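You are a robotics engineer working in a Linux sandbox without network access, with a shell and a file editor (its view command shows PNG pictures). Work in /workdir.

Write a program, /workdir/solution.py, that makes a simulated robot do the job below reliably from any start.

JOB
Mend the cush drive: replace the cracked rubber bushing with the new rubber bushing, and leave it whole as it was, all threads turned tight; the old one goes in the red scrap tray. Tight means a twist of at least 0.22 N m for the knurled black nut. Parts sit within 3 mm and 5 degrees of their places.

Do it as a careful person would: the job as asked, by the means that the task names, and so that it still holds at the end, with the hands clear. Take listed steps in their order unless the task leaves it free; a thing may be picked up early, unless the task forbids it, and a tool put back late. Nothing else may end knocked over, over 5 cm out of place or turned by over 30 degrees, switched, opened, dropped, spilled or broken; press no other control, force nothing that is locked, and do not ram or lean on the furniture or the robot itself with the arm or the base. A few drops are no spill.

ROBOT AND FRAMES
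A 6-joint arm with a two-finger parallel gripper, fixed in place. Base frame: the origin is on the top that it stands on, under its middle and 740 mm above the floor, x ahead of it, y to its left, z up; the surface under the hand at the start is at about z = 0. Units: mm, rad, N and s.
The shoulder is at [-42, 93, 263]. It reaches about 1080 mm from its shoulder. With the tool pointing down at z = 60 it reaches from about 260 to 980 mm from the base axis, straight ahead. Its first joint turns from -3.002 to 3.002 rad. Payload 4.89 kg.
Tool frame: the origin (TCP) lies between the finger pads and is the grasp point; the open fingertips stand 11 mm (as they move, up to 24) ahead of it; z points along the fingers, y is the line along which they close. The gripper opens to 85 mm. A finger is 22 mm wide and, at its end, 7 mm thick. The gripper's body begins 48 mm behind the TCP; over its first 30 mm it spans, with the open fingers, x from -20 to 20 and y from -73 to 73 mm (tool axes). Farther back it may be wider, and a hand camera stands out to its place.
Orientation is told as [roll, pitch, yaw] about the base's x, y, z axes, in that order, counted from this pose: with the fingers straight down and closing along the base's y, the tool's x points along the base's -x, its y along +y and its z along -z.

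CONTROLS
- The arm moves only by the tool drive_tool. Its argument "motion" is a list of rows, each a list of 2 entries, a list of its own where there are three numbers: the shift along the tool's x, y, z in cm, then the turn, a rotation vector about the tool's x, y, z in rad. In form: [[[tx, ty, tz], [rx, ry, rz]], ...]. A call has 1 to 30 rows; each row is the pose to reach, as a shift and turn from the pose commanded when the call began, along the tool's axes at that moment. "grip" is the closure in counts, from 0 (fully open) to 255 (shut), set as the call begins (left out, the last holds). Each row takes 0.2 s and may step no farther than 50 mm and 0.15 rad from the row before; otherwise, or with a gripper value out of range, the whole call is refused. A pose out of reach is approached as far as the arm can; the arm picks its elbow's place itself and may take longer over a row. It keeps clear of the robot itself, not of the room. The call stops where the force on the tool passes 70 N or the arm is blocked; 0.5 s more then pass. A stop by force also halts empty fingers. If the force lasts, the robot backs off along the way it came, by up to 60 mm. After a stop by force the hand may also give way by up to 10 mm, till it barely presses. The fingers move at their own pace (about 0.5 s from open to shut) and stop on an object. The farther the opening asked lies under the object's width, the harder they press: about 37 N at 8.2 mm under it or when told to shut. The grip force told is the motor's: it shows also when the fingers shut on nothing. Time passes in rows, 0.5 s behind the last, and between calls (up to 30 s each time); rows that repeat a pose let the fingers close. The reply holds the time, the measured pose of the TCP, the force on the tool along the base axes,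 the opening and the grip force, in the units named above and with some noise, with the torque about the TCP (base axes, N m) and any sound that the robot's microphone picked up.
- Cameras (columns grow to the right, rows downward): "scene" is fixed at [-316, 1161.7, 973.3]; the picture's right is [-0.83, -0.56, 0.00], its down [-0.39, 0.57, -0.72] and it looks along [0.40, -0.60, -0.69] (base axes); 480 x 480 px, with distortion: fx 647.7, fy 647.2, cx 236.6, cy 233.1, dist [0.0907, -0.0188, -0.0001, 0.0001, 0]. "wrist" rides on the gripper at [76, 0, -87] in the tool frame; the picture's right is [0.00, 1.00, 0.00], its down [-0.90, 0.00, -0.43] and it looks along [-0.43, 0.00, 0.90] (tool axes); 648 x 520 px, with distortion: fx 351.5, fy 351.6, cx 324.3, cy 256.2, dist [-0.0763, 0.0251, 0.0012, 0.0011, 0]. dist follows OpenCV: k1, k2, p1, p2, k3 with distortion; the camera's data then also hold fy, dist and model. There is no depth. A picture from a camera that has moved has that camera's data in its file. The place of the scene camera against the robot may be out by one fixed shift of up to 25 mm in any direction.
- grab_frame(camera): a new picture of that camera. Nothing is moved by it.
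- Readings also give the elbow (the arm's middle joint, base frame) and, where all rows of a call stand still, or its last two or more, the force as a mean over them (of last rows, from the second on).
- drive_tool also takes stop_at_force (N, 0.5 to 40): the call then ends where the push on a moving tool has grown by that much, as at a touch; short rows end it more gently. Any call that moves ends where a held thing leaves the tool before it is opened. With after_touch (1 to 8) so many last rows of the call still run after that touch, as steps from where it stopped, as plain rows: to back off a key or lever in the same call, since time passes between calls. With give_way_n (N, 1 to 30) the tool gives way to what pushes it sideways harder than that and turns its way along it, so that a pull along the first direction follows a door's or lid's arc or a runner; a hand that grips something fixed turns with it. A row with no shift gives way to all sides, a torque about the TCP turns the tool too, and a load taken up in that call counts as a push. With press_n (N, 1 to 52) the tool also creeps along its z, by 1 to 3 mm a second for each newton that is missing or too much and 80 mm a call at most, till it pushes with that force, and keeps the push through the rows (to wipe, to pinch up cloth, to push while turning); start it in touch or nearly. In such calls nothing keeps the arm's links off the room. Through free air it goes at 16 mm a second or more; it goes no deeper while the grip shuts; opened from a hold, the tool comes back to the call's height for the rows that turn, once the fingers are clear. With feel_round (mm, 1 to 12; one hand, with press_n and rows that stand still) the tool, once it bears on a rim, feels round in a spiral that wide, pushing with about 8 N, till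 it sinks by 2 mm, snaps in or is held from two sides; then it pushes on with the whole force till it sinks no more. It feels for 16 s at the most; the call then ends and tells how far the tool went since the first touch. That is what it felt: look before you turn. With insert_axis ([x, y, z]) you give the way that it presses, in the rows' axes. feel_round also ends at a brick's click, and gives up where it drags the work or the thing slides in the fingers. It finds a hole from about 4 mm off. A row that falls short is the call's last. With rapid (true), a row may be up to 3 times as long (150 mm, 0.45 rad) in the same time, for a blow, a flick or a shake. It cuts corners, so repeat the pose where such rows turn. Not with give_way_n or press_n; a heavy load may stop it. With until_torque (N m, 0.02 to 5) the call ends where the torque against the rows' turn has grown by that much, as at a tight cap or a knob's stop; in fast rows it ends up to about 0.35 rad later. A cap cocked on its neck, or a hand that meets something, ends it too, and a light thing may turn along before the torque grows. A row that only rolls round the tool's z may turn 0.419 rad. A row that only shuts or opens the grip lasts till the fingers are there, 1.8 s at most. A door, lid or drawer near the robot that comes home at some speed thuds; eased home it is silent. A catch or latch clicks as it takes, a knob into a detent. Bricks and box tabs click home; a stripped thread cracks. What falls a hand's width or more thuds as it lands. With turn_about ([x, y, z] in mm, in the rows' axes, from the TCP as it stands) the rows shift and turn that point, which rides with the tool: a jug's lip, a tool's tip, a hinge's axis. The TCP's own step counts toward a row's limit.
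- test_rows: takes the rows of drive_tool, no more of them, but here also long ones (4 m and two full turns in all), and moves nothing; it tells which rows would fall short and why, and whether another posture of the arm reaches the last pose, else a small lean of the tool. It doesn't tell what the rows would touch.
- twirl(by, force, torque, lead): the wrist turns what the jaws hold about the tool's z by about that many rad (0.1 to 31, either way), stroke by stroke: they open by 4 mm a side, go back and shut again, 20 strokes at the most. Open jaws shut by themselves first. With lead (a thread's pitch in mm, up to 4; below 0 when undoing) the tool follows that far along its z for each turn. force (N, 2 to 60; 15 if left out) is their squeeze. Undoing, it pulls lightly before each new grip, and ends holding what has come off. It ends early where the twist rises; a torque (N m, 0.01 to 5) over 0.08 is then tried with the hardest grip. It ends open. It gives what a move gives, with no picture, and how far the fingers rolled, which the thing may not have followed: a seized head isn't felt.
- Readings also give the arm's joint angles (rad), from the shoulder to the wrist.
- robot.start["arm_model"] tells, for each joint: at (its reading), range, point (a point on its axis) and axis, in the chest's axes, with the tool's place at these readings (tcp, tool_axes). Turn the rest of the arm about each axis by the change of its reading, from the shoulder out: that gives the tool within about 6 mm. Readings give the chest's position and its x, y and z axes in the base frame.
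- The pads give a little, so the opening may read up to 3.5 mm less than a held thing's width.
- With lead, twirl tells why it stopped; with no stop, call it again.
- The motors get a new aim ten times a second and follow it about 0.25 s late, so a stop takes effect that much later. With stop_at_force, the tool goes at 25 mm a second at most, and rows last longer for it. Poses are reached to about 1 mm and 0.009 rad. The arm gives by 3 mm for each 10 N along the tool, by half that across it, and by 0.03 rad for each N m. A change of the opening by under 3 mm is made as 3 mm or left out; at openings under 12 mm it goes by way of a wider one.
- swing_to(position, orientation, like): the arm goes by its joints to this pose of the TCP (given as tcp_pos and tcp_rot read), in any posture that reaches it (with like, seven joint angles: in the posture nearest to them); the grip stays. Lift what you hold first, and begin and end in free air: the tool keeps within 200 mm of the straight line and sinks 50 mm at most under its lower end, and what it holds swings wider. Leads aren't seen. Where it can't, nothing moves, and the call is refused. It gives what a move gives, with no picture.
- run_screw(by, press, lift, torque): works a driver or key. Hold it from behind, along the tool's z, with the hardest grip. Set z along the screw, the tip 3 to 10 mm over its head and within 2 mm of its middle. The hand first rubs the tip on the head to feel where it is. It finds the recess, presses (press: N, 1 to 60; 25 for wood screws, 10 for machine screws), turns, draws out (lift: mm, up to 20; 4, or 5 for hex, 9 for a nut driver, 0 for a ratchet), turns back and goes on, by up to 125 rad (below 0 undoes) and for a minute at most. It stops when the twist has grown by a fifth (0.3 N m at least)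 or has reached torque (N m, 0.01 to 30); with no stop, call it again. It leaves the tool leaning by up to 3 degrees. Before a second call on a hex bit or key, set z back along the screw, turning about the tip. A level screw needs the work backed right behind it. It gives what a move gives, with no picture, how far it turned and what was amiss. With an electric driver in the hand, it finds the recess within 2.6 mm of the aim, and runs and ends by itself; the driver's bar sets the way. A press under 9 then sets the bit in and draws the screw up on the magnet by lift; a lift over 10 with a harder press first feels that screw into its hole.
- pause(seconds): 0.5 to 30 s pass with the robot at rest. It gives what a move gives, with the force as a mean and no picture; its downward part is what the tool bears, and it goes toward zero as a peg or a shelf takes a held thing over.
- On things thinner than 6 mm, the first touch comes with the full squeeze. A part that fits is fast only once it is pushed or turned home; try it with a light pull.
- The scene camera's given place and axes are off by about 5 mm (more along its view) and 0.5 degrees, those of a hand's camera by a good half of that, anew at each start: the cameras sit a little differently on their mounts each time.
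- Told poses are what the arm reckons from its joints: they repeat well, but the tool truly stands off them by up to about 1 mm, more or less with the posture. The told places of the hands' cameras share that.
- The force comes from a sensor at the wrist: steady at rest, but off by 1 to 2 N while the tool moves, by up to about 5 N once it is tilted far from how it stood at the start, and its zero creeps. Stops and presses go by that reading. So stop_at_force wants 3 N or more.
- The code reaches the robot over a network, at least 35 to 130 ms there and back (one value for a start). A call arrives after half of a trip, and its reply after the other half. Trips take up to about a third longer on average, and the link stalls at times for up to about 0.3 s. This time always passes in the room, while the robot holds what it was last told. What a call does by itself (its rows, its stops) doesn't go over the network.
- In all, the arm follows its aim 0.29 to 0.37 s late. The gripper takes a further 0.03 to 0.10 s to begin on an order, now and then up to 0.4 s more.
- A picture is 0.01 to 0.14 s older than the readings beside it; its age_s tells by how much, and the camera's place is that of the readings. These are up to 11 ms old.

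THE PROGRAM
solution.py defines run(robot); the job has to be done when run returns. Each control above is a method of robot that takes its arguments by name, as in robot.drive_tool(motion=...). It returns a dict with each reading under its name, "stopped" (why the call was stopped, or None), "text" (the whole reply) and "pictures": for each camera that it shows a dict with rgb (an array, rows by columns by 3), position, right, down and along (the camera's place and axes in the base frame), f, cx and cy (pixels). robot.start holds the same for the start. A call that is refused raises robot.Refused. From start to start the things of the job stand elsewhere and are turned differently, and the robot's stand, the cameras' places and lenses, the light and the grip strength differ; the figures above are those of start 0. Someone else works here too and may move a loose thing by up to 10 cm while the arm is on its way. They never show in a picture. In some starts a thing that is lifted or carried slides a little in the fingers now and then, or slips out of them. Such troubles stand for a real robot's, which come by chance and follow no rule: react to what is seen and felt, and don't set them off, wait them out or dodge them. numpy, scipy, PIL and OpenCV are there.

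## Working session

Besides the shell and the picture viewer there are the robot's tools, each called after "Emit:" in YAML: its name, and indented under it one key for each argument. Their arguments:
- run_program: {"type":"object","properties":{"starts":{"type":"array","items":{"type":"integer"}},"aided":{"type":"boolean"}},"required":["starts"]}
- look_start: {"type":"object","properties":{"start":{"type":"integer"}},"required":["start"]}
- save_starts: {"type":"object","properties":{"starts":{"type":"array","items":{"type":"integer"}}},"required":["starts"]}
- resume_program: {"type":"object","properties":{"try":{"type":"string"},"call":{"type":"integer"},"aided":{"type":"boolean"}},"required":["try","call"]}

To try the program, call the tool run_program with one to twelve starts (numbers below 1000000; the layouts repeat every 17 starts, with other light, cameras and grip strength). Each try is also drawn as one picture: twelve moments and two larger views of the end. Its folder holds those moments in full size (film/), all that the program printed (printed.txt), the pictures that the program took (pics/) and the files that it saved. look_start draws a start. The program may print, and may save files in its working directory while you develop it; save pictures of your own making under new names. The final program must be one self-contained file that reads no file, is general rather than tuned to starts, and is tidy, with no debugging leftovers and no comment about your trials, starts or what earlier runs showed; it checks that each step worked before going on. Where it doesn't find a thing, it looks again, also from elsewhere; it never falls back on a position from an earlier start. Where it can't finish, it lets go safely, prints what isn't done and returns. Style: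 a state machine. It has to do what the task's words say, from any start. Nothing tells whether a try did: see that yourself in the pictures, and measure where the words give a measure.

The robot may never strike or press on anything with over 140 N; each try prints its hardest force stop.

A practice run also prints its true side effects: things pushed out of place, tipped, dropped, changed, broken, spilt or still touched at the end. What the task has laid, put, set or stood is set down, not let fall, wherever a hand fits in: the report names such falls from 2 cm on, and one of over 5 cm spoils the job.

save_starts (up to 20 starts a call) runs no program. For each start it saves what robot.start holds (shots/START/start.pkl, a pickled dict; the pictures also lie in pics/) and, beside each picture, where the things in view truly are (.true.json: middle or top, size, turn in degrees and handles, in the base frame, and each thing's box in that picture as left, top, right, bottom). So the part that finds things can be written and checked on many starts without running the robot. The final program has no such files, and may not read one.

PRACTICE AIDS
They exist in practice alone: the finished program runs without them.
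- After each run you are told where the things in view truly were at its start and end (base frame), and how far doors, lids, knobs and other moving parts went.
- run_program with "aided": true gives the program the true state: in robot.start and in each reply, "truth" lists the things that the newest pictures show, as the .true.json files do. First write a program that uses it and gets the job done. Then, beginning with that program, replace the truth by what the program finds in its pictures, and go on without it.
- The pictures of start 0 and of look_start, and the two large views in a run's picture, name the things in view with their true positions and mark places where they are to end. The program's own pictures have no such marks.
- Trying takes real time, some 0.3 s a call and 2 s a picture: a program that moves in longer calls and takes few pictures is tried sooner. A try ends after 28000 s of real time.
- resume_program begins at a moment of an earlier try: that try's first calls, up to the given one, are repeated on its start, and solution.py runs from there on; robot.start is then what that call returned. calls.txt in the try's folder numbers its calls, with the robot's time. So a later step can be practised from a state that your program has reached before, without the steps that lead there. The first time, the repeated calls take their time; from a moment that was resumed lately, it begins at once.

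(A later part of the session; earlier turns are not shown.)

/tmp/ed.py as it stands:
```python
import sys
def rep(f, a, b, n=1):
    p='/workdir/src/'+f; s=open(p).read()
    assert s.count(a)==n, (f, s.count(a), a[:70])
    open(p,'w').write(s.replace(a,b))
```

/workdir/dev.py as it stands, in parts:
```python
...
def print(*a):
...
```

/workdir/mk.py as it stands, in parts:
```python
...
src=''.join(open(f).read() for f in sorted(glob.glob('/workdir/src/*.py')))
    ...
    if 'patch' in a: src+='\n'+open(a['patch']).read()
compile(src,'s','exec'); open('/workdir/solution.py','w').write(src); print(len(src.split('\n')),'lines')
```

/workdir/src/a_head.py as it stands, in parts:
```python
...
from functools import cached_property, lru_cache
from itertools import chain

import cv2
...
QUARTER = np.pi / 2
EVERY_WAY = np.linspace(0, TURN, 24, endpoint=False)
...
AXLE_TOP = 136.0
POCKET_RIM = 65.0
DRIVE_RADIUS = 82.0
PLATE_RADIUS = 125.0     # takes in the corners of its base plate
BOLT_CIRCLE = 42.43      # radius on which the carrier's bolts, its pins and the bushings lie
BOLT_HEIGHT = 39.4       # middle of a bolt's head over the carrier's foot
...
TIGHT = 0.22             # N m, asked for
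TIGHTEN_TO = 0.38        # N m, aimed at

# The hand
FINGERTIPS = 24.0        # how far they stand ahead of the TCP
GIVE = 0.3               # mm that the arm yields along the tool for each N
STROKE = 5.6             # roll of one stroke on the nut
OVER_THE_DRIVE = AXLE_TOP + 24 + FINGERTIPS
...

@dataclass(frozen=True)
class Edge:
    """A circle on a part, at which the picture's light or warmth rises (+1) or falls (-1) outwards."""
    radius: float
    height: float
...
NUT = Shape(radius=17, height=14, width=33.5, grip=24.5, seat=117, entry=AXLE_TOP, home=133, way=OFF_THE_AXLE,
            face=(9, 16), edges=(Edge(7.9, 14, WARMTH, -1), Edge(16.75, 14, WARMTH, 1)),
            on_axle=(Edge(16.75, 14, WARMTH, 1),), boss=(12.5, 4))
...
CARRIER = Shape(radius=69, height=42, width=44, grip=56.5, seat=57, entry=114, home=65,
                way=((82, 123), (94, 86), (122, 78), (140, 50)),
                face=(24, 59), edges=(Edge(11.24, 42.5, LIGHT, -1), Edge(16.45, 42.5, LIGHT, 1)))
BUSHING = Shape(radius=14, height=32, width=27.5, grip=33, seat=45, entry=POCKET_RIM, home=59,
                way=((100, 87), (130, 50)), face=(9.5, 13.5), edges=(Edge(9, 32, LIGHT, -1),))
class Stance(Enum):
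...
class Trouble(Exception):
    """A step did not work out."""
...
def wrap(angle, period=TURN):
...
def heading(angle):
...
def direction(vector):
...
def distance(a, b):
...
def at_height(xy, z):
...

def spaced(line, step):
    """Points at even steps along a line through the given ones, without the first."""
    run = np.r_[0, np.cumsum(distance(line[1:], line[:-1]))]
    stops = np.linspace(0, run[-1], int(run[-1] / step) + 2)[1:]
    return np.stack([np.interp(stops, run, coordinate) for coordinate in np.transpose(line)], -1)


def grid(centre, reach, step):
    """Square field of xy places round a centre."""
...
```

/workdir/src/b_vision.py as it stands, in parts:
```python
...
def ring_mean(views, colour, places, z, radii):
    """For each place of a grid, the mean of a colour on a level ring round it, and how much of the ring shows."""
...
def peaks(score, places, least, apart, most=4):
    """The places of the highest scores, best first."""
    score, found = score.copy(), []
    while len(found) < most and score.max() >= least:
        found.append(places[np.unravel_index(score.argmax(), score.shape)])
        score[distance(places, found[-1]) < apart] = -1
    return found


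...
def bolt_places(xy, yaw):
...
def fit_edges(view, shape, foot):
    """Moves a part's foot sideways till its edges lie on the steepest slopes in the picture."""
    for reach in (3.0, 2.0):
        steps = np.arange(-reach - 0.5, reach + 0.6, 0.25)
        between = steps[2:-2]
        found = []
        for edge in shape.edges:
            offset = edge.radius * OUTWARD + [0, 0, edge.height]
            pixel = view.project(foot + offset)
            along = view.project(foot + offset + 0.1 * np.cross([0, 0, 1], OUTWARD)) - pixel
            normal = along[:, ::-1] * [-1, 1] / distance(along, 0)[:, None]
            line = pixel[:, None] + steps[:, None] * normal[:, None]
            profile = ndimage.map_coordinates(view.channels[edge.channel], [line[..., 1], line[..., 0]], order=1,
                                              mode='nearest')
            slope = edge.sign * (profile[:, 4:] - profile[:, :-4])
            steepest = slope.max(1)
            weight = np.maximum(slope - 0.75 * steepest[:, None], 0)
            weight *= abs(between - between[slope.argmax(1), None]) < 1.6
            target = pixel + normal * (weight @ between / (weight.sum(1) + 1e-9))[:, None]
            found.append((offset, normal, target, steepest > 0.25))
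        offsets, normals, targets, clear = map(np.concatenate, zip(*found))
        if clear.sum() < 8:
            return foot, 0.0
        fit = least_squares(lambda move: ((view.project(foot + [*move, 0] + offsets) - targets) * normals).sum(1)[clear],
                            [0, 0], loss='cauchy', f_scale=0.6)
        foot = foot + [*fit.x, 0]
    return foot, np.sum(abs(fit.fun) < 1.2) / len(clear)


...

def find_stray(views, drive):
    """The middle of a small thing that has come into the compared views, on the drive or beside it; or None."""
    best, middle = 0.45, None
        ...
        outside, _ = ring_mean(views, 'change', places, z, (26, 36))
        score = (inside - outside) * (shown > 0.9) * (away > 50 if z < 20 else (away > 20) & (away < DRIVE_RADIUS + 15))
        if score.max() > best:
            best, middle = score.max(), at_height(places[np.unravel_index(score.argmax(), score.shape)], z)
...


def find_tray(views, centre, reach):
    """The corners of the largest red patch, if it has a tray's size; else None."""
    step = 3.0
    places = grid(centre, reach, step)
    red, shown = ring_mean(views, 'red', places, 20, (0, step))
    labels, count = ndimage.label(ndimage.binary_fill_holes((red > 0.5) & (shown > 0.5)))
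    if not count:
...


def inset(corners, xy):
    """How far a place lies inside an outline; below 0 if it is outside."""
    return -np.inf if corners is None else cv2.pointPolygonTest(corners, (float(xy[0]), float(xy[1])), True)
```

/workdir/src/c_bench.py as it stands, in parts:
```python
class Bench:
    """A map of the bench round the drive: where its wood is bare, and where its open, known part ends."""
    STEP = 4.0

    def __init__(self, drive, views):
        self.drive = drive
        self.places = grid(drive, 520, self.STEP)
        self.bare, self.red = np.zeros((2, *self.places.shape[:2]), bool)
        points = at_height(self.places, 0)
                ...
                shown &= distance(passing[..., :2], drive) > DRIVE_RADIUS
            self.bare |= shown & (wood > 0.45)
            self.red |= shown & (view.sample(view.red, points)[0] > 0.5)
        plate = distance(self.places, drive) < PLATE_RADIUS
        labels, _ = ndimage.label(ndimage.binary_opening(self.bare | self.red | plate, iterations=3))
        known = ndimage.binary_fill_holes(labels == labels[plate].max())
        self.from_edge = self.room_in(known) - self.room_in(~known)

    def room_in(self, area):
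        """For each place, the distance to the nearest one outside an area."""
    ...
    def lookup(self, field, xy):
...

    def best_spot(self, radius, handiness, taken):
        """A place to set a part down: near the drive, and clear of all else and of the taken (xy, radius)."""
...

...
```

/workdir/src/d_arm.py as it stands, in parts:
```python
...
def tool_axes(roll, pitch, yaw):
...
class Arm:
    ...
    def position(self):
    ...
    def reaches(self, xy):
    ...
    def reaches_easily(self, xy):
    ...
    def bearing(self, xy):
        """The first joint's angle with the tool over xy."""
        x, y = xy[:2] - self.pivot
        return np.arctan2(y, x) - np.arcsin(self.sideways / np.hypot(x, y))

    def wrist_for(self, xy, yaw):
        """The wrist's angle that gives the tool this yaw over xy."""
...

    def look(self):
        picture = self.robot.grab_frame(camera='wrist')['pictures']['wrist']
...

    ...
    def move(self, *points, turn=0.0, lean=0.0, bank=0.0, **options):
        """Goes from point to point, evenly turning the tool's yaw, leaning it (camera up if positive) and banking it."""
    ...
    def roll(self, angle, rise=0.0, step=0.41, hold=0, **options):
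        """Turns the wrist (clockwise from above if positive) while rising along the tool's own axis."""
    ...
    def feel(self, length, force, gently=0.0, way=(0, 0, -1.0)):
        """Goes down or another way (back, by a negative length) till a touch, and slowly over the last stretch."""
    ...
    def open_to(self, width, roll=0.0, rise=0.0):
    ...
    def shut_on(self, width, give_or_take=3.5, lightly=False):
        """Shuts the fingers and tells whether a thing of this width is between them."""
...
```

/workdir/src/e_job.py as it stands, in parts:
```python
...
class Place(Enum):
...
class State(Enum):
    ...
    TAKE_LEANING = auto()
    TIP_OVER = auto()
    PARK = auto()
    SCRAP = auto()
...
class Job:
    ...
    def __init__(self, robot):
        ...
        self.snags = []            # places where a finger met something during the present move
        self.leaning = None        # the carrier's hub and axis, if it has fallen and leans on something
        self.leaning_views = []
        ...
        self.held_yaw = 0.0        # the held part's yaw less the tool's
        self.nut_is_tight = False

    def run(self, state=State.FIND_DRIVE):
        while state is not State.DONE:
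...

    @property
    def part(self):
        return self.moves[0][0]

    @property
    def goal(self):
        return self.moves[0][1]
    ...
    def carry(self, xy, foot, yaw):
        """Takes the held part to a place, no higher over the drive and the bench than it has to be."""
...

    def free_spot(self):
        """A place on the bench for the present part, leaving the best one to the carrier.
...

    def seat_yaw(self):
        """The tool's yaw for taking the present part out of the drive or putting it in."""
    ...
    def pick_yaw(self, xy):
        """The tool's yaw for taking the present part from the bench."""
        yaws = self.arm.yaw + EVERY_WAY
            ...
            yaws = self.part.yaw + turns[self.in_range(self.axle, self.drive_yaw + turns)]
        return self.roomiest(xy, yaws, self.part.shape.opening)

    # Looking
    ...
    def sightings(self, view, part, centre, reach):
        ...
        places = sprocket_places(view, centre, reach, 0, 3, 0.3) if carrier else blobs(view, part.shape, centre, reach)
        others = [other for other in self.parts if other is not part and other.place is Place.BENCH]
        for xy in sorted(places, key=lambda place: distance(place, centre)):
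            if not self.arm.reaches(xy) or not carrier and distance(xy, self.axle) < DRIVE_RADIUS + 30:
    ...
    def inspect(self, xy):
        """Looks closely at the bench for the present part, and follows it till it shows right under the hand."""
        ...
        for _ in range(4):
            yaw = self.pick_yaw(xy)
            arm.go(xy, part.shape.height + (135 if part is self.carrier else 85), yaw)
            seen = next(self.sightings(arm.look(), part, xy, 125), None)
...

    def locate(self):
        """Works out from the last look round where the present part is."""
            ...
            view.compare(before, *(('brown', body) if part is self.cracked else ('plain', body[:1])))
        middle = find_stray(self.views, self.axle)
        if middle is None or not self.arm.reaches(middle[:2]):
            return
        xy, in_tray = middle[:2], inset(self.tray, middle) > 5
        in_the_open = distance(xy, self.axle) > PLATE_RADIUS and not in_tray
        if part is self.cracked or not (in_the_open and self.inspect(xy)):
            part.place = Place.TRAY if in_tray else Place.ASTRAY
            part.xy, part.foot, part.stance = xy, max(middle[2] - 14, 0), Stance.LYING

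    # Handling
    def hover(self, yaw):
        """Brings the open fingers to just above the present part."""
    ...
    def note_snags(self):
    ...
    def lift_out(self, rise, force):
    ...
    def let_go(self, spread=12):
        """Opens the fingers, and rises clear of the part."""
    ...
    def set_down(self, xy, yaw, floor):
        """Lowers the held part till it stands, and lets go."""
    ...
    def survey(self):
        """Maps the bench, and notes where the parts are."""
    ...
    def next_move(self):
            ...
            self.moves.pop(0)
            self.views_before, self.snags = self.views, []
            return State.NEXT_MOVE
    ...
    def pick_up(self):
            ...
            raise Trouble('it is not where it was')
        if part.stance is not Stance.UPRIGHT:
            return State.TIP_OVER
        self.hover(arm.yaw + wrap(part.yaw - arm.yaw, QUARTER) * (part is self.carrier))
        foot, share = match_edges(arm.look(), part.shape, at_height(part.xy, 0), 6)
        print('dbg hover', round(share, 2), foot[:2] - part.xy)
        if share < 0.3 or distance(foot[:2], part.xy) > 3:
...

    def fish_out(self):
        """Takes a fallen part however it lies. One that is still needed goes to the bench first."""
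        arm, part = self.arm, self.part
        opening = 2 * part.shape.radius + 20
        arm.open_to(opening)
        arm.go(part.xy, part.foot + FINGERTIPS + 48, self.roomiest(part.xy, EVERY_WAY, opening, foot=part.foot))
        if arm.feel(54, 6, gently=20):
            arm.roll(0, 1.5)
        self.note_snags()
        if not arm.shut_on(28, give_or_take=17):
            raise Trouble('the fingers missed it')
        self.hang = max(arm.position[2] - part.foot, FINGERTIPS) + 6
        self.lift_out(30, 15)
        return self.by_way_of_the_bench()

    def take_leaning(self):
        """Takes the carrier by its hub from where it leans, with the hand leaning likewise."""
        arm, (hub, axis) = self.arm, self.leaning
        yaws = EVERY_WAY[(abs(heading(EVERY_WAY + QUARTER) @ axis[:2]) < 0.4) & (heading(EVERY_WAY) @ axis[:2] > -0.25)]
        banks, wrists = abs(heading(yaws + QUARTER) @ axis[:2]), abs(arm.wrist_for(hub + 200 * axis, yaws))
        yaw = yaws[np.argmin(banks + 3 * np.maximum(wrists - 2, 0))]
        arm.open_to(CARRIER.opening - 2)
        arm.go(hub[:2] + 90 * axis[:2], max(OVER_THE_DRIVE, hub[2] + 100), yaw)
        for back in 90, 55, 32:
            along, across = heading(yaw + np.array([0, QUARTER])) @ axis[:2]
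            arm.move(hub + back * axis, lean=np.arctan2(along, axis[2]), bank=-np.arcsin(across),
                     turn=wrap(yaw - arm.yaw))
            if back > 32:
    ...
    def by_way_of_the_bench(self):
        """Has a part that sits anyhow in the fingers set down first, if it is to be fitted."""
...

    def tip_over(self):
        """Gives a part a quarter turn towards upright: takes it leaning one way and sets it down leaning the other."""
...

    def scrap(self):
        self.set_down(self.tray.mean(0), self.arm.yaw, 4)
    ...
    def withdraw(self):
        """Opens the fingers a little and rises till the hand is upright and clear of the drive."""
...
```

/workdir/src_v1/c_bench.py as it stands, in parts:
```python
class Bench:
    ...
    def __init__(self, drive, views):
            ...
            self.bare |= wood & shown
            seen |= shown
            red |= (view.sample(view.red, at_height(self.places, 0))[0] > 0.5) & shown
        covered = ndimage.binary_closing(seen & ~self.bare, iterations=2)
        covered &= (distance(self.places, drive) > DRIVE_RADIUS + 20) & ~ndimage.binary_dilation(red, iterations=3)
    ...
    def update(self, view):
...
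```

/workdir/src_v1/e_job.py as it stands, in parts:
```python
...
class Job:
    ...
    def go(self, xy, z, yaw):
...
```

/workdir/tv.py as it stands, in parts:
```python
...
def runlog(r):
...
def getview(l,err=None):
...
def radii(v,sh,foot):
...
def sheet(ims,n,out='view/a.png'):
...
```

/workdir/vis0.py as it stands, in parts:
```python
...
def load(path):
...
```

```bash
cd /workdir; rm -rf src_v2; cp -r src src_v2; cd /tmp; cat > /tmp/e50.py <<'E'
from ed import rep
rep('a_head.py','from itertools import chain\n','from itertools import chain, product\n')
rep('a_head.py','''POCKET_RIM = 65.0
DRIVE_RADIUS = 82.0
''','''POCKET_RIM = 65.0        # the top of the wheel's hub
HUB_RADIUS = 79.0
DRIVE_RADIUS = 82.0
''')
rep('a_head.py','''TIGHTEN_TO = 0.38        # N m, aimed at
''','''TIGHTEN_TO = 0.38        # N m, aimed at
TRAY_HEIGHT = 30.0
''')
rep('a_head.py','''FINGERTIPS = 24.0        # how far they stand ahead of the TCP
''','''FINGERTIPS = 24.0        # how far they stand ahead of the TCP
PINCH = 16.0             # how far ahead of the TCP a fallen part is taken
''')
rep('a_head.py','''

@dataclass(frozen=True)
class Edge:''','''
# Balls that stand for the hand, as x, y, z in the tool's axes and radius. A finger's y counts from its pad.
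FINGER_BALLS = np.array([(-7, 4, 20, 4), (7, 4, 20, 4), (0, 16, -30, 16)])
BODY_BALLS = np.array([(0, -46, -64, 20), (0, 0, -64, 20), (0, 46, -64, 20), (76, 0, -87, 25),
                       (0, 0, -120, 42), (0, 0, -180, 42), (0, 0, -242, 50)])
CRAMPED = 8.0            # a crowding at which something is sure to be touched


@dataclass(frozen=True)
class Edge:''')
rep('a_head.py','''def spaced(line, step):''','''def unit(vectors):
    return vectors / distance(vectors, 0)[..., None]


def spaced(line, step):''')

rep('b_vision.py',"score[distance(places, found[-1]) < apart] = -1\n","score[distance(places, found[-1]) < apart] = -np.inf\n")
rep('b_vision.py',"normal = along[:, ::-1] * [-1, 1] / distance(along, 0)[:, None]","normal = unit(along[:, ::-1] * [-1, 1])")
rep('b_vision.py','''def find_stray(views, drive):
    """The middle of a small thing that has come into the compared views, on the drive or beside it; or None."""''',
'''def find_stray(views, drive, possible):
    """The middle of a small thing that has come into the compared views at a possible place; or None."""''')
rep('b_vision.py','''        score = (inside - outside) * (shown > 0.9) * (away > 50 if z < 20 else (away > 20) & (away < DRIVE_RADIUS + 15))
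''','''        borne = away > 50 if z < 20 else (away > 20) & (away < DRIVE_RADIUS + 15)
        score = (inside - outside) * (shown > 0.9) * borne * possible(places)
''')
rep('b_vision.py','''    step = 3.0
    places = grid(centre, reach, step)
    red, shown = ring_mean(views, 'red', places, 20, (0, step))
''','''    step = 2.0
    places = grid(centre, reach, step)
    red, shown = np.min([ring_mean(views, 'red', places, z, (0, step)) for z in (0, TRAY_HEIGHT)], 0)
''')
rep('b_vision.py','''    """How far a place lies inside an outline; below 0 if it is outside."""
    return -np.inf if corners is None else cv2.pointPolygonTest(corners, (float(xy[0]), float(xy[1])), True)''',
'''    """How far places lie inside a rectangle; below 0 if they are outside."""
    if corners is None:
        return -np.inf
    return np.sum((xy[..., None, :] - corners) * unit(np.roll(corners, 1, 0) - corners), -1).min(-1)''')

rep('d_arm.py','''        x, y = xy[:2] - self.pivot
''','''        x, y = (xy[..., :2] - self.pivot).T
''')
rep('d_arm.py','''    def look(self):''','''    def outline(self, tcps, yaws, lean, opening):
        """Balls that stand for the fingers' way, the hand and the wrist's links: middles for each pose, and radii."""
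        finger = FINGER_BALLS + [0, opening / 2, 0, 0]
        between = [(0, y, 20, 3) for y in np.linspace(-opening / 2, opening / 2, 7)]
        balls = np.vstack([between, finger, finger * [1, -1, 1, 1], BODY_BALLS])
        axes = np.array([tool_axes(0, lean, yaw) for yaw in yaws])
        middles = tcps[:, None] + balls[:, :3] @ axes.transpose(0, 2, 1)
        left = at_height(heading(self.bearing(middles[:, -1]) + QUARTER), 0)
        bend = middles[:, -1] - 100 * unit(np.cross(axes[..., 2], left))
        return np.hstack([middles, np.stack([bend, bend - 105 * left], 1)]), np.r_[balls[:, 3], 60, 68]

    def look(self):''')

s=open('/workdir/src/c_bench.py').read()
s=s[:s.index('    def best_spot(')]+'''    def good_spots(self, radius, handiness, taken):
        """Places to set a part down, the best first: near the drive, and clear of all else and the taken (xy, radius)."""
        room = self.room_in(np.pad(self.bare & (self.from_edge > 0), 1))[1:-1, 1:-1]
        for xy, other in taken:
            room = np.minimum(room, distance(self.places, xy) - other)
        away = distance(self.places, self.drive)
        score = np.minimum(room - radius, 45) + 0.3 * np.minimum(self.from_edge, 120) - 0.25 * away + handiness
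        spots = peaks(np.where((room > radius + 14) & (away > 150), score, -np.inf), self.places, -1000, 35, most=16)
        if not spots:
            raise Trouble('there is no free place on the bench')
        return spots

    def gaps(self, points, xy, radius):
        """How far points keep from the loose things, bar a part at xy, and from what may stand round the known part."""
        free = self.bare | self.red | self.plate | (distance(self.places, xy) < radius + 10)
        places, z = points[..., :2], points[..., 2]
        return [np.maximum(self.lookup(self.room_in(free), places), z - self.LOW_THINGS),
                np.maximum(self.lookup(self.from_rim, places) + self.RIM_SLANT * z, z - self.TALL_THINGS), z + 30]
'''
open('/workdir/src/c_bench.py','w').write(s)
rep('c_bench.py','''    STEP = 4.0
''','''    STEP = 4.0
    LOW_THINGS = 50.0        # the height reckoned for what lies about on it
    TALL_THINGS = 270.0      # and for what stands at its rim, like the leaflet
    RIM_SLANT = 0.36         # by which that leans back
''')
rep('c_bench.py','''        self.bare, self.red = np.zeros((2, *self.places.shape[:2]), bool)''','''        self.bare, self.red, seen = np.zeros((3, *self.places.shape[:2]), bool)''')
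rep('c_bench.py','''            self.bare |= shown & (wood > 0.45)
''','''            seen |= shown
            self.bare |= shown & (wood > 0.45)
''')
rep('c_bench.py','''        plate = distance(self.places, drive) < PLATE_RADIUS
        labels, _ = ndimage.label(ndimage.binary_opening(self.bare | self.red | plate, iterations=3))
        known = ndimage.binary_fill_holes(labels == labels[plate].max())
        self.from_edge = self.room_in(known) - self.room_in(~known)
''','''        self.plate = distance(self.places, drive) < PLATE_RADIUS
        labels, _ = ndimage.label(ndimage.binary_opening(self.bare | self.red | self.plate, iterations=3))
        known = ndimage.binary_fill_holes(labels == labels[self.plate].max())
        rim = seen & ~known & ~ndimage.binary_dilation(self.bare & ~ndimage.binary_erosion(seen, iterations=4))
        rim = ndimage.binary_opening(seen & ~known, iterations=4)
        self.from_edge = self.room_in(known) - self.room_in(~known)
        self.from_rim = self.room_in(~rim) - self.room_in(rim) - 0
''')
rep('c_bench.py','''        rim = seen & ~known & ~ndimage.binary_dilation(self.bare & ~ndimage.binary_erosion(seen, iterations=4))
''','')
rep('c_bench.py',"self.room_in(rim) - 0","self.room_in(rim)")
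E
python3 /tmp/e50.py; cat > /tmp/v4.py <<'E'
import sys; sys.path.insert(0,'/workdir')
from tv import *
ims=[]; errs=[]
for d in sorted(glob.glob('/workdir/runs/03[45]*')):
    ls=list(runlog(d).values()); rv=[l for l in ls if l['state']=='REVIEW'][:6]; V=[getview(l) for l in rv]; ax=np.array(rv[0]['axle'])
    T={}
    for l in rv: T.update(l['T'])
    t=T['red scrap tray']; y=np.radians(t['yaw']); A=np.array([heading(y),heading(y+QUARTER)])
    c=find_tray(V,ax,450); loc=(c-t['centre'][:2])@A.T
    b=Bench(ax,V); lf=T['leaflet']; y=np.radians(lf['yaw']); v=heading(y+QUARTER); v=v*np.sign(v@(np.array(lf['centre'][:2])-ax))
    u=heading(y); foot=np.array(lf['centre'][:2])-96*v; foot=foot+u*np.clip((ax-foot)@u,-150,150)
    print(d[-7:],(np.sort(loc[:,0])-[-70,-70,70,70]).round().tolist(),(np.sort(loc[:,1])-[-55,-55,55,55]).round().tolist(),'inset',round(float(inset(c,np.array(t['centre'][:2])))),'rim at foot,-50,+96',b.lookup(b.from_rim,[foot,foot-50*v,foot+96*v]).round())
    im=np.zeros(b.bare.shape+(3,),np.uint8); im[b.from_edge>0]=(90,90,90); im[b.bare]=(60,110,160); im[b.red]=(0,0,255); im[b.from_rim<0]=(255,200,200)
    ims.append(cv2.resize(im,None,fx=1.4,fy=1.4))
sheet(ims[:15],5)
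E
cd /workdir; python3 /tmp/v4.py
```

```text
start17 [2.0, 2.0, -0.0, -0.0] [2.0, 2.0, 2.0, 2.0] inset 53 rim at foot,-50,+96 [  4.  53. -93.]
start18 [1.0, 1.0, -0.0, -0.0] [1.0, 1.0, 1.0, 1.0] inset 54 rim at foot,-50,+96 [  5.  55. -83.]
start19 [4.0, 4.0, 1.0, 1.0] [1.0, 1.0, 0.0, 0.0] inset 54 rim at foot,-50,+96 [  6.  55. -92.]
start21 [2.0, 2.0, 0.0, 0.0] [-0.0, -0.0, 1.0, 1.0] inset 55 rim at foot,-50,+96 [  5.  54. -82.]
start22 [3.0, 3.0, 1.0, 1.0] [2.0, 2.0, 0.0, 0.0] inset 53 rim at foot,-50,+96 [  4.  54. -52.]
start23 [0.0, 0.0, -1.0, -1.0] [1.0, 1.0, 1.0, 1.0] inset 54 rim at foot,-50,+96 [  6.  55. -64.]
start26 [2.0, 2.0, -0.0, -0.0] [2.0, 2.0, 0.0, 0.0] inset 53 rim at foot,-50,+96 [  5.  54. -62.]
start27 [2.0, 2.0, -0.0, -0.0] [-0.0, -0.0, -0.0, -0.0] inset 55 rim at foot,-50,+96 [  5.  53. -94.]
start28 [2.0, 2.0, 0.0, 0.0] [-0.0, -0.0, -0.0, -0.0] inset 55 rim at foot,-50,+96 [  4.  54. -93.]
start29 [3.0, 3.0, 3.0, 3.0] [1.0, 1.0, 3.0, 3.0] inset 54 rim at foot,-50,+96 [  7.  56. -91.]
start30 [2.0, 2.0, -0.0, -0.0] [-0.0, -0.0, -0.0, -0.0] inset 55 rim at foot,-50,+96 [  6.  54. -62.]
start31 [3.0, 3.0, 2.0, 2.0] [1.0, 1.0, -0.0, -0.0] inset 54 rim at foot,-50,+96 [  5.  54. -87.]
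start32 [2.0, 2.0, 0.0, 0.0] [0.0, 0.0, -1.0, -1.0] inset 54 rim at foot,-50,+96 [  5.  54. -50.]
start33 [2.0, 2.0, -0.0, -0.0] [-0.0, -0.0, -0.0, -0.0] inset 55 rim at foot,-50,+96 [  6.  56. -94.]
start34 [2.0, 2.0, 0.0, 0.0] [0.0, 0.0, 0.0, 0.0] inset 55 rim at foot,-50,+96 [  2.  53. -90.]
start35 [2.0, 2.0, -1.0, -1.0] [1.0, 1.0, 1.0, 1.0] inset 54 rim at foot,-50,+96 [  5.  55. -78.]
start36 [2.0, 2.0, -1.0, -1.0] [1.0, 1.0, 1.0, 1.0] inset 54 rim at foot,-50,+96 [  6.  55. -93.]
start37 [0.0, 0.0, -2.0, -2.0] [3.0, 3.0, 2.0, 2.0] inset 52 rim at foot,-50,+96 [  6.  55. -69.]
start38 [3.0, 3.0, 0.0, 0.0] [1.0, 1.0, 1.0, 1.0] inset 54 rim at foot,-50,+96 [  4.  53. -92.]
```

View /workdir/view/a.png

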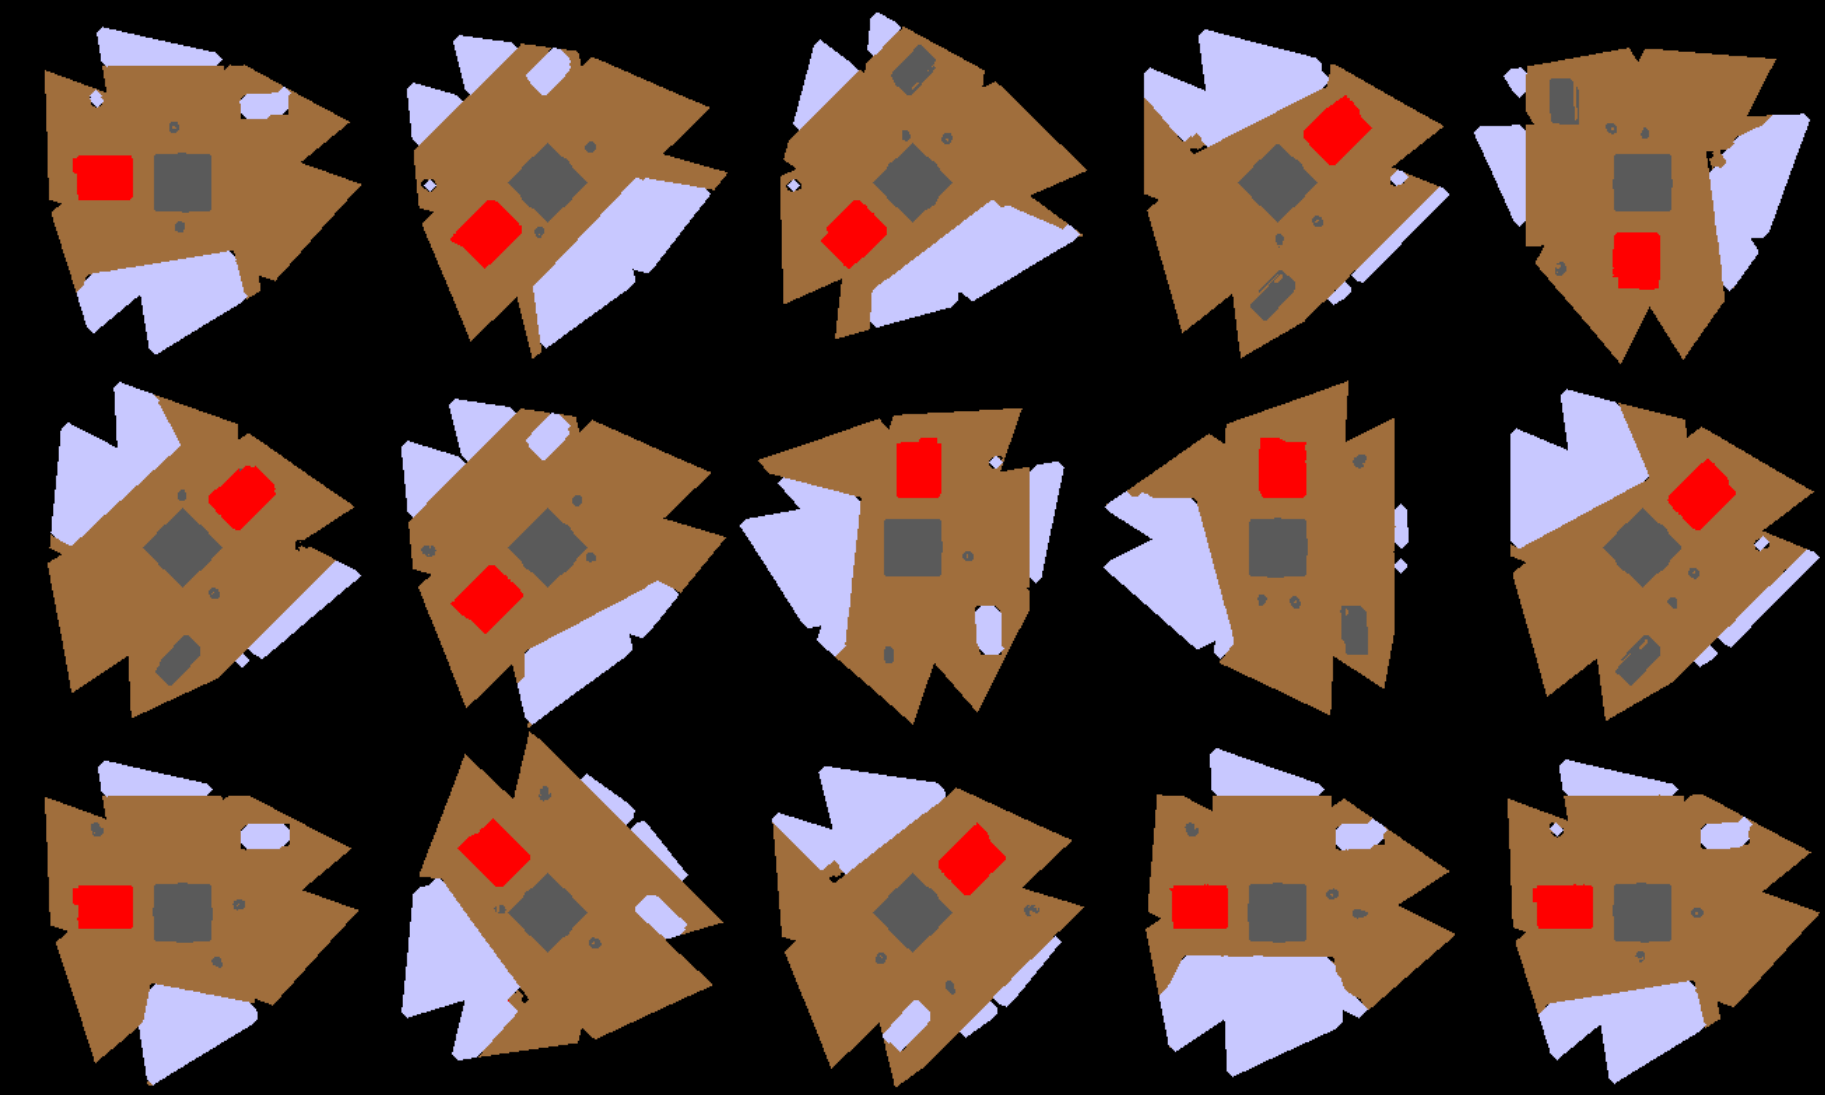

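```bash
cd /tmp; cat > /tmp/e51.py <<'E'
from ed import rep
rep('c_bench.py','''        rim = ndimage.binary_opening(seen & ~known, iterations=4)
        self.from_edge = self.room_in(known) - self.room_in(~known)
        self.from_rim = self.room_in(~rim) - self.room_in(rim)
''','''        self.from_edge = self.room_in(known) - self.room_in(~known)
        rim = ndimage.binary_opening(seen & ~known, iterations=2)
        bulky = ndimage.binary_propagation(ndimage.binary_erosion(rim, iterations=12), mask=rim)
        self.from_bulky = np.where(bulky, self.from_edge, self.room_in(~bulky)) if bulky.any() else self.from_edge + 500
''')
rep('c_bench.py','''    TALL_THINGS = 270.0      # and for what stands at its rim, like the leaflet
    RIM_SLANT = 0.36         # by which that leans back
''','''    BULKY_THINGS = 270.0     # and for anything bulky at its edge, like the leaflet
    SLANT = 0.36             # by which that leans back
''')
rep('c_bench.py','''        """How far points keep from the loose things, bar a part at xy, and from what may stand round the known part."""''',
'''        """How far points in space keep from the low things (bar a part at xy), the bulky ones, and the top."""''')
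rep('c_bench.py',"np.maximum(self.lookup(self.from_rim, places) + self.RIM_SLANT * z, z - self.TALL_THINGS), z + 30]","np.maximum(self.lookup(self.from_bulky, places) + self.SLANT * z, z - self.BULKY_THINGS), z + 20]")

s=open('/workdir/src/e_job.py').read()
def swap(a,b,new):
    global s
    i,j=s.index(a),s.index(b); assert i<j
    s=s[:i]+new+s[j:]
swap('    def free_spot(self):','    def seat_yaw(self):','''    def free_spot(self, opening, leans=(0.0,)):
        """A place on the bench for the present part, and a yaw for the hand there.

        The best place is left to the carrier. That goes to the left or right of the drive, where the hand can lean.
        """
        arm, places = self.arm, self.bench.places
        handy = np.where(arm.reaches_easily(places), 0, -np.inf)
        beyond = (places - self.axle) @ heading(direction(self.axle - arm.pivot))
        handy_for_carrier = handy - 100 * (abs(beyond) > 0.6 * distance(places, self.axle))
        taken = [(part.xy, part.shape.radius + 5) for part in self.others_on_the_bench] + [(xy, 10) for xy in self.snags]
        if self.part is self.carrier:
            spots = self.bench.good_spots(CARRIER.radius, handy_for_carrier, taken)
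        else:
            if self.cracked.place is Place.HOME and self.carrier.place is Place.HOME:
                taken.append((self.bench.good_spots(CARRIER.radius, handy_for_carrier, taken)[0], CARRIER.radius + 5))
            spots = self.bench.good_spots(28, handy, taken)
        choices = [(spot, *self.roomiest(spot, arm.yaw + EVERY_WAY, opening, leans)) for spot in spots]
        return min(choices, key=lambda choice: max(choice[2], 0.3))[:2]

    def in_range(self, xy, yaws, margin=0.15):
        return abs(self.arm.wrist_for(xy, yaws)) < self.arm.wrist_range - margin

    def easiest(self, xy, yaws):
        """Of several yaws, the one within the wrist's range that takes the least turning."""
        return yaws[np.argmin(abs(self.arm.wrist_for(xy, yaws) - self.arm.wrist) - 10 * self.in_range(xy, yaws))]

    def posts(self, z):
        """The round things that a hand with its TCP at this height may meet, as xy, radius and top."""
        posts = [(self.axle, 15, AXLE_TOP)] + [(xy, 4, z) for xy in self.snags]
        posts += [(part.xy, part.shape.radius, part.shape.height) for part in self.others_on_the_bench]
        if z < POCKET_RIM:
            posts += [(self.axle, HUB_RADIUS, POCKET_RIM), (self.axle, CARRIER.radius, CARRIER.seat + BOLT_HEIGHT)]
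        elif self.part.shape is BUSHING:
            posts += [(xy, BUSHING.radius, BUSHING.seat + BUSHING.height)
                      for xy in bolt_places(self.axle, self.drive_yaw) if distance(xy, self.pocket) > 1]
        return posts

    def crowding(self, xy, z, yaws, opening, lean, shift):
        """For each yaw, how near the hand and the arm come to other things at a part: each touch counts for 1."""
        arm = self.arm
        tcps = at_height(xy + (shift + PINCH * np.sin(lean)) * heading(yaws), z)
        middles, radii = arm.outline(tcps, yaws, lean, opening)
        places, heights = middles[..., :2], middles[..., 2]
        gaps = [np.maximum(distance(places, post) - radius, heights - top) for post, radius, top in self.posts(z)]
        gaps.append(np.maximum(abs(inset(self.tray, places) - 4) - 4, heights - TRAY_HEIGHT))
        gaps += self.bench.gaps(middles, xy, self.part.shape.radius)
        feasible = self.in_range(xy, yaws, 0.15 + lean ** 2 / 2) & (arm.reaches_easily(places[:, -3]) | (lean == 0))
        return np.exp((radii - np.min(gaps, 0)) / 4).sum(1) + 1e9 * ~feasible

    def roomiest(self, xy, yaws, opening, leans=(0.0,), z=FINGERTIPS, shift=0.0):
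        """Of several yaws for the hand at a part, the easiest among the least crowded, and its crowding."""
        crowding = sum(self.crowding(xy, z, yaws, opening, lean, shift) for lean in leans)
        return self.easiest(xy, yaws[crowding < 1.1 * crowding.min() + 0.01]), crowding.min()

''')
s=s.replace('''    @property
    def held_foot(self):''','''    @property
    def others_on_the_bench(self):
        return [part for part in self.parts if part.place is Place.BENCH and part is not self.part]

    @property
    def held_foot(self):''')
open('/workdir/src/e_job.py','w').write(s)
rep('e_job.py','''        """The tool's yaw for taking the present part from the bench."""''','''        """The tool's yaw for taking the present part from the bench, and the crowding there."""''')
rep('e_job.py','''        return self.roomiest(xy, yaws, self.part.shape.opening)
''','''        return self.roomiest(xy, yaws, self.part.shape.opening, z=self.part.shape.grip)
''')
rep('e_job.py','''        others = [other for other in self.parts if other is not part and other.place is Place.BENCH]
''','''        others = [other for other in self.others_on_the_bench if other is not part]
''')
rep('e_job.py','''            yaw = self.pick_yaw(xy)
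''','''            yaw, _ = self.pick_yaw(xy)
''')
rep('e_job.py','''    def locate(self):''','''    def may_lie_at(self, places):
        """Whether a fallen part could be fetched from these places, and has not been missed there time and again."""
        misses = sum(distance(places, xy) < 20 for xy in self.misses)
        return self.arm.reaches(places) & (self.bench.lookup(self.bench.from_edge, places) > -15) & (misses < 3)

    def locate(self):''')
rep('e_job.py','''        middle = find_stray(self.views, self.axle)
        if middle is None or not self.arm.reaches(middle[:2]):
            return
        xy, in_tray = middle[:2], inset(self.tray, middle) > 5
        in_the_open = distance(xy, self.axle) > PLATE_RADIUS and not in_tray
        if part is self.cracked or not (in_the_open and self.inspect(xy)):
            part.place = Place.TRAY if in_tray else Place.ASTRAY
            part.xy, part.foot, part.stance = xy, max(middle[2] - 14, 0), Stance.LYING
''','''        middle = find_stray(self.views, self.axle, self.may_lie_at)
        if middle is None:
            return
        xy, z = middle[:2], middle[2]
        away, in_tray = distance(xy, self.axle), inset(self.tray, xy) > 5
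        if part is self.cracked or in_tray or away < PLATE_RADIUS or not self.inspect(xy):
            part.place, part.xy, part.stance = Place.TRAY if in_tray else Place.ASTRAY, xy, Stance.LYING
            part.foot = z - 14 if z > POCKET_RIM else 0.0
''')
rep('e_job.py','''        self.leaning = None        # the''','''        self.misses = []           # places where its part was fished for in vain
        self.leaning = None        # the''')
rep('e_job.py',"self.views_before, self.snags = self.views, []","self.views_before, self.snags, self.misses = self.views, [], []")
rep('e_job.py','''            return State.TIP_OVER
        self.hover(''','''            return State.TIP_OVER
        if part is not self.carrier and self.pick_yaw(part.xy)[1] > CRAMPED:
            return State.FISH_OUT
        self.hover(''')
s=open('/workdir/src/e_job.py').read()
swap('    def fish_out(self):','    def take_leaning(self):','''    def fish_out(self):
        """Takes a part however it lies, leaning the hand if need be. One that is still needed goes to the bench first."""
        arm, part = self.arm, self.part
        opening, z = 2 * part.shape.radius + 20, part.foot + FINGERTIPS
        ways = []
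        for lean, shift in product((0, 0.25, -0.25, 0.5, -0.5), (0, 4, -4, 8, -8)):
            yaw, crowding = self.roomiest(part.xy, EVERY_WAY, opening, [lean], z, shift)
            ways.append((crowding + (4 * lean) ** 2 + shift ** 2 / 32, yaw, lean, shift))
        _, yaw, lean, shift = min(ways)
        print('dbg fish', np.round(min(ways), 2).tolist())
        xy = part.xy + (shift + PINCH * np.sin(lean)) * heading(yaw)
        arm.open_to(opening)
        arm.go(xy, OVER_THE_DRIVE, yaw)
        arm.move(arm.aim, lean=lean)
        if arm.feel(arm.position[2] - z + 10, 6, gently=26):
            arm.roll(0, 1.5)
        self.note_snags()
        if not arm.shut_on(28, give_or_take=17):
            self.misses.append(part.xy)
            raise Trouble('the fingers missed it')
        self.hang = max(arm.position[2] - part.foot, FINGERTIPS) + 6
        if z < POCKET_RIM and distance(part.xy, self.axle) < HUB_RADIUS + part.shape.radius + 6:
            arm.feel(12, 12, way=unit(at_height(unit(part.xy - self.axle), 0.3)))
        self.lift_out(60 if lean else 30, 15)
        return self.by_way_of_the_bench()

''')
swap('    def tip_over(self):','    def scrap(self):','''    def take_aslant(self, opening, lean):
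        """Takes the present part across its width with the hand leaning. Gives its middle in the tool's axes, or None."""
        arm, part, shape = self.arm, self.part, self.part.shape
        lying = part.stance is Stance.LYING
        yaws = part.yaw + (np.array([0, np.pi]) if lying else EVERY_WAY)
        yaw, crowding = self.roomiest(part.xy, yaws[:1], opening, [lean])
        if not (lying and shape is NUT and crowding < 2):
            yaw, crowding = self.roomiest(part.xy, yaws, opening, [lean])
        print('dbg take', round(crowding, 2))
        if crowding > CRAMPED:
            return None
        middle = at_height(part.xy, shape.radius if lying else shape.height / 2)
        tcp = middle - PINCH * tool_axes(0, lean, yaw)[:, 2]
        tcp[2] = max(tcp[2], FINGERTIPS + 3)
        arm.open_to(opening)
        arm.go(part.xy, 150, yaw)
        arm.move(tcp + [0, 0, 90], lean=lean)
        if arm.feel(90, 6) and arm.position[2] > tcp[2] + 6 or not arm.shut_on(shape.width):
            self.withdraw()
            return None
        return (middle - arm.position) @ arm.axes

    def tip_over(self):
        """Gives a part a quarter turn towards upright: takes it leaning one way and sets it down leaning the other."""
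        arm, part = self.arm, self.part
        lying, opening = part.stance is Stance.LYING, part.shape.opening + 4
        take, leave = -0.5, 0.66 if lying else 1.02
        ahead = self.take_aslant(opening, take)
        if ahead is None and lying and abs(arm.width - 8 - part.shape.height) < 3:
            part.yaw = arm.yaw + QUARTER
            ahead = self.take_aslant(opening, take)
        if ahead is None:
            return State.FISH_OUT
        self.hang = 40
        self.lift_out(30, 15)
        arm.move(arm.position + [0, 0, 35])

        spot, yaw = self.free_spot(opening + 12, [leave] if lying else [leave, take])
        print('dbg leave', round(self.roomiest(spot, np.array([yaw]), opening + 12, [leave])[1], 2), 'wrist', round(arm.wrist_for(spot, yaw), 1))
        self.carry(spot, 60, yaw)
        arm.move(at_height(spot, 100) - tool_axes(0, leave, yaw) @ ahead, lean=leave)
        if not arm.feel(100, 5, gently=30) or (arm.position + arm.axes @ ahead)[2] > 32:
            self.snags.append(spot)
            raise Trouble('it did not come down to the bench')
        self.let_go(spread=16)
        self.withdraw()
        return State.REVIEW

    def park(self):
        self.set_down(*self.free_spot(self.part.shape.opening), 0)
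        return State.REVIEW

''')
open('/workdir/src/e_job.py','w').write(s)
E
python3 /tmp/e51.py; cd /workdir; python3 mk.py
```

```text
1710 lines
```

```bash
cd /tmp; cat > /tmp/e52.py <<'E'
from ed import rep
s=open('/workdir/src/e_job.py').read()
def swap(a,b,new):
    global s
    i,j=s.index(a),s.index(b); assert i<j
    s=s[:i]+new+s[j:]
swap('    def take_aslant(self, opening, lean):','    def park(self):','''    def take_aslant(self):
        """Takes a part that is not upright across its width, with the hand leaning; crosswise if that fails."""
        arm, part, shape = self.arm, self.part, self.part.shape
        lying, opening = part.stance is Stance.LYING, shape.opening + 4
        for _ in range(2):
            yaws = part.yaw + (np.array([0, np.pi]) if lying else EVERY_WAY)
            yaw, crowding = self.roomiest(part.xy, yaws[:1], opening, [TAKING_LEAN])
            if not (lying and shape is NUT and crowding < 2):
                yaw, crowding = self.roomiest(part.xy, yaws, opening, [TAKING_LEAN])
            print('dbg take', round(crowding, 2))
            if crowding > CRAMPED:
                break
            middle = at_height(part.xy, shape.radius if lying else shape.height / 2)
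            tcp = middle - PINCH * tool_axes(0, TAKING_LEAN, yaw)[:, 2]
            tcp[2] = max(tcp[2], FINGERTIPS + 3)
            arm.open_to(opening)
            arm.go(part.xy, 150, yaw)
            arm.move(tcp + [0, 0, 90], lean=TAKING_LEAN)
            blocked = arm.feel(90, 6) and arm.position[2] > tcp[2] + 6
            if not blocked and arm.shut_on(shape.width):
                self.hang, self.held_middle = 40, (middle - arm.position) @ arm.axes
                self.lift_out(45, 15)
                return State.TIP_OVER
            part.yaw = arm.yaw + QUARTER
            self.withdraw()
        return State.FISH_OUT

    def tip_over(self):
        """Sets the held part down with the hand leaning the other way, which gives it a quarter turn towards upright."""
        arm = self.arm
        leans = [TAKING_LEAN + 1.16] if self.part.stance is Stance.LYING else [TAKING_LEAN + 1.52, TAKING_LEAN]
        arm.move(arm.position + [0, 0, 20])
        spot, yaw = self.free_spot(arm.width + 24, leans)
        print('dbg leave', round(self.roomiest(spot, np.array([yaw]), arm.width + 24, leans)[1], 2), 'wrist', round(arm.wrist_for(spot, yaw), 1))
        self.carry(spot, 60, yaw)
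        arm.move(at_height(spot, 100) - tool_axes(0, leans[0], yaw) @ self.held_middle, lean=leans[0])
        if not arm.feel(100, 5, gently=30) or (arm.position + arm.axes @ self.held_middle)[2] > 32:
            self.snags.append(spot)
            raise Trouble('it did not come down to the bench')
        self.let_go(spread=16)
        self.withdraw()
        return State.REVIEW

''')
open('/workdir/src/e_job.py','w').write(s)
rep('e_job.py','''        if part.stance is not Stance.UPRIGHT:
            return State.TIP_OVER''','''        if part.stance is not Stance.UPRIGHT:
            return State.TAKE_ASLANT''')
rep('e_job.py','''    TIP_OVER = auto()
''','''    TAKE_ASLANT = auto()
    TIP_OVER = auto()
''')
rep('e_job.py','''        self.nut_is_tight = False

    def run(''','''        self.held_middle = None    # the middle of a part that is held aslant, in the tool's axes
        self.nut_is_tight = False

    def run(''')
rep('a_head.py','''GIVE = 0.3 ''','''TAKING_LEAN = -0.5       # of the hand as it takes a part that is to be tipped over
GIVE = 0.3 ''')
E
python3 /tmp/e52.py; cd /workdir; python3 - <<'E'
s=open('mk.py').read()
s=s.replace("compile(src,","else:\n    src=''.join(l for l in src.splitlines(True) if not l.lstrip().startswith(\"print('dbg\"))\ncompile(src,")
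open('mk.py','w').write(s)
E
cat mk.py | tail -8; cat > /tmp/v5.py <<'E'
import sys; sys.path.insert(0,'/workdir')
from tv import *
import time, builtins
# offline: the choices of the new model on recorded surveys
class R:
    Refused=Exception
for d in sorted(glob.glob('/workdir/runs/035*'))[:9]:
    st=int(d.split('start')[1]); ls=list(runlog(d).values()); rv=[l for l in ls if l['state']=='TRUE_CAMERA'][:6]; l=[l for l in ls if l['state']=='REVIEW'][0]
    r=R(); r.start=pickle.load(open(f'/workdir/shots/{st%17}/start.pkl','rb')); j=Job(r)
    j.axle=np.array(l['axle']); j.drive_yaw=l['yaw']; j.arm.camera_error=np.array(l['err']); j.views=[getview(x,l['err']) for x in rv]; j.survey()
    x=direction(j.tray.mean(0)-j.axle); x+=wrap(j.drive_yaw-x,QUARTER); A=np.array([heading(x),heading(x+QUARTER)])
    f=lambda p:(A@(p-j.axle)).round().astype(int).tolist(); g=lambda y:round(np.degrees(wrap(y-x)))
    out=[d[-2:],'robot',f(j.arm.pivot)]; t0=time.process_time()
    for leans in ([0],[.66],[1.02,-.5]):
        s,y=j.free_spot(57,leans); out+=[f(s),g(y),round(j.roomiest(s,np.array([y]),57,leans)[1],2),'|']
    out+=[round(time.process_time()-t0,2)]
    j.moves=[(j.carrier,Place.BENCH)]; s,y=j.free_spot(56); out+=['carrier',f(s)]
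    j.moves=[(j.new,Place.HOME)]; y,c=j.pick_yaw(j.new.xy); out+=['new',f(j.new.xy),g(y),round(c,2)]
    builtins.print(*out)
    j.moves=[(j.collar,Place.HOME)]; out=[]
    for p in ((-1,89),(128,1),(136,-9),(97,-13),(-93,14),(0,-90)):
        xy=j.axle+np.array(p)@A; ways=[]
        for lean, shift in product((0, 0.25, -0.25, 0.5, -0.5), (0, 4, -4, 8, -8)):
            yaw, crowding = j.roomiest(xy, EVERY_WAY, 46, [lean], 24, shift)
            ways.append((round(crowding + (4 * lean) ** 2 + shift ** 2 / 32,1), g(yaw), lean, shift))
        out.append(min(ways))
    builtins.print('   ',*[tuple(map(float,o)) for o in out])
E
python3 /tmp/v5.py | grep -v ^dbg
```

```text
    if 'resume' in a:
        r,c=a['resume'].split(':'); f=glob.glob(f'/workdir/runs/{r}*/**/state_{c}.txt',recursive=True)[0]
        cfg+=f"_RESUME = ({c}, {open(f).read()!r})\n"
    src+=open('/workdir/dev.py').read().replace('#CONFIG\n',cfg)
    if 'patch' in a: src+='\n'+open(a['patch']).read()
else:
    src=''.join(l for l in src.splitlines(True) if not l.lstrip().startswith("print('dbg"))
compile(src,'s','exec'); open('/workdir/solution.py','w').write(src); print(len(src.split('\n')),'lines')
30 robot [601, -92] [-156, -25] 135 0.07 | [-156, -25] -90 0.06 | [144, 113] 75 0.23 | 0.57 carrier [37, -196] new [-97, 137] 90 0.01
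    (2.5, -90.0, -0.25, -4.0) (1.3, -180.0, 0.0, 4.0) (3.7, -180.0, 0.0, 8.0) (1.4, -180.0, -0.25, 0.0) (2.1, 165.0, 0.25, 0.0) (2.2, 90.0, -0.25, -4.0)
31 robot [558, 138] [-153, -34] 150 0.07 | [-153, -34] 105 0.05 | [-155, -71] 105 0.07 | 0.62 carrier [-31, -195] new [100, 88] -165 0.05
    (3.0, -90.0, 0.0, -4.0) (1.4, -180.0, 0.0, 4.0) (3.9, -180.0, 0.0, 8.0) (1.4, -180.0, -0.25, 0.0) (2.1, 165.0, 0.25, 0.0) (2.2, 90.0, -0.25, -4.0)
32 robot [558, 104] [-153, -29] -120 0.07 | [-153, -29] -90 0.03 | [-153, -29] 105 0.12 | 0.8 carrier [57, -192] new [-72, -221] -105 0.04
    (3.0, -90.0, 0.0, -4.0) (1.4, -180.0, 0.0, 4.0) (3.9, -180.0, 0.0, 8.0) (1.4, -180.0, -0.25, 0.0) (2.1, -180.0, 0.25, 4.0) (2.2, 90.0, -0.25, -4.0)main:681: RuntimeWarning: invalid value encountered in arcsin
Traceback (most recent call last):
  File "/tmp/v5.py", line 15, in <module>
    s,y=j.free_spot(57,leans); out+=[f(s),g(y),round(j.roomiest(s,np.array([y]),57,leans)[1],2),'|']
        ~~~~~~~~~~~^^^^^^^^^^
  File "main", line 950, in free_spot
  File "main", line 986, in roomiest
  File "main", line 958, in easiest
ValueError: attempt to get argmin of an empty sequence
```

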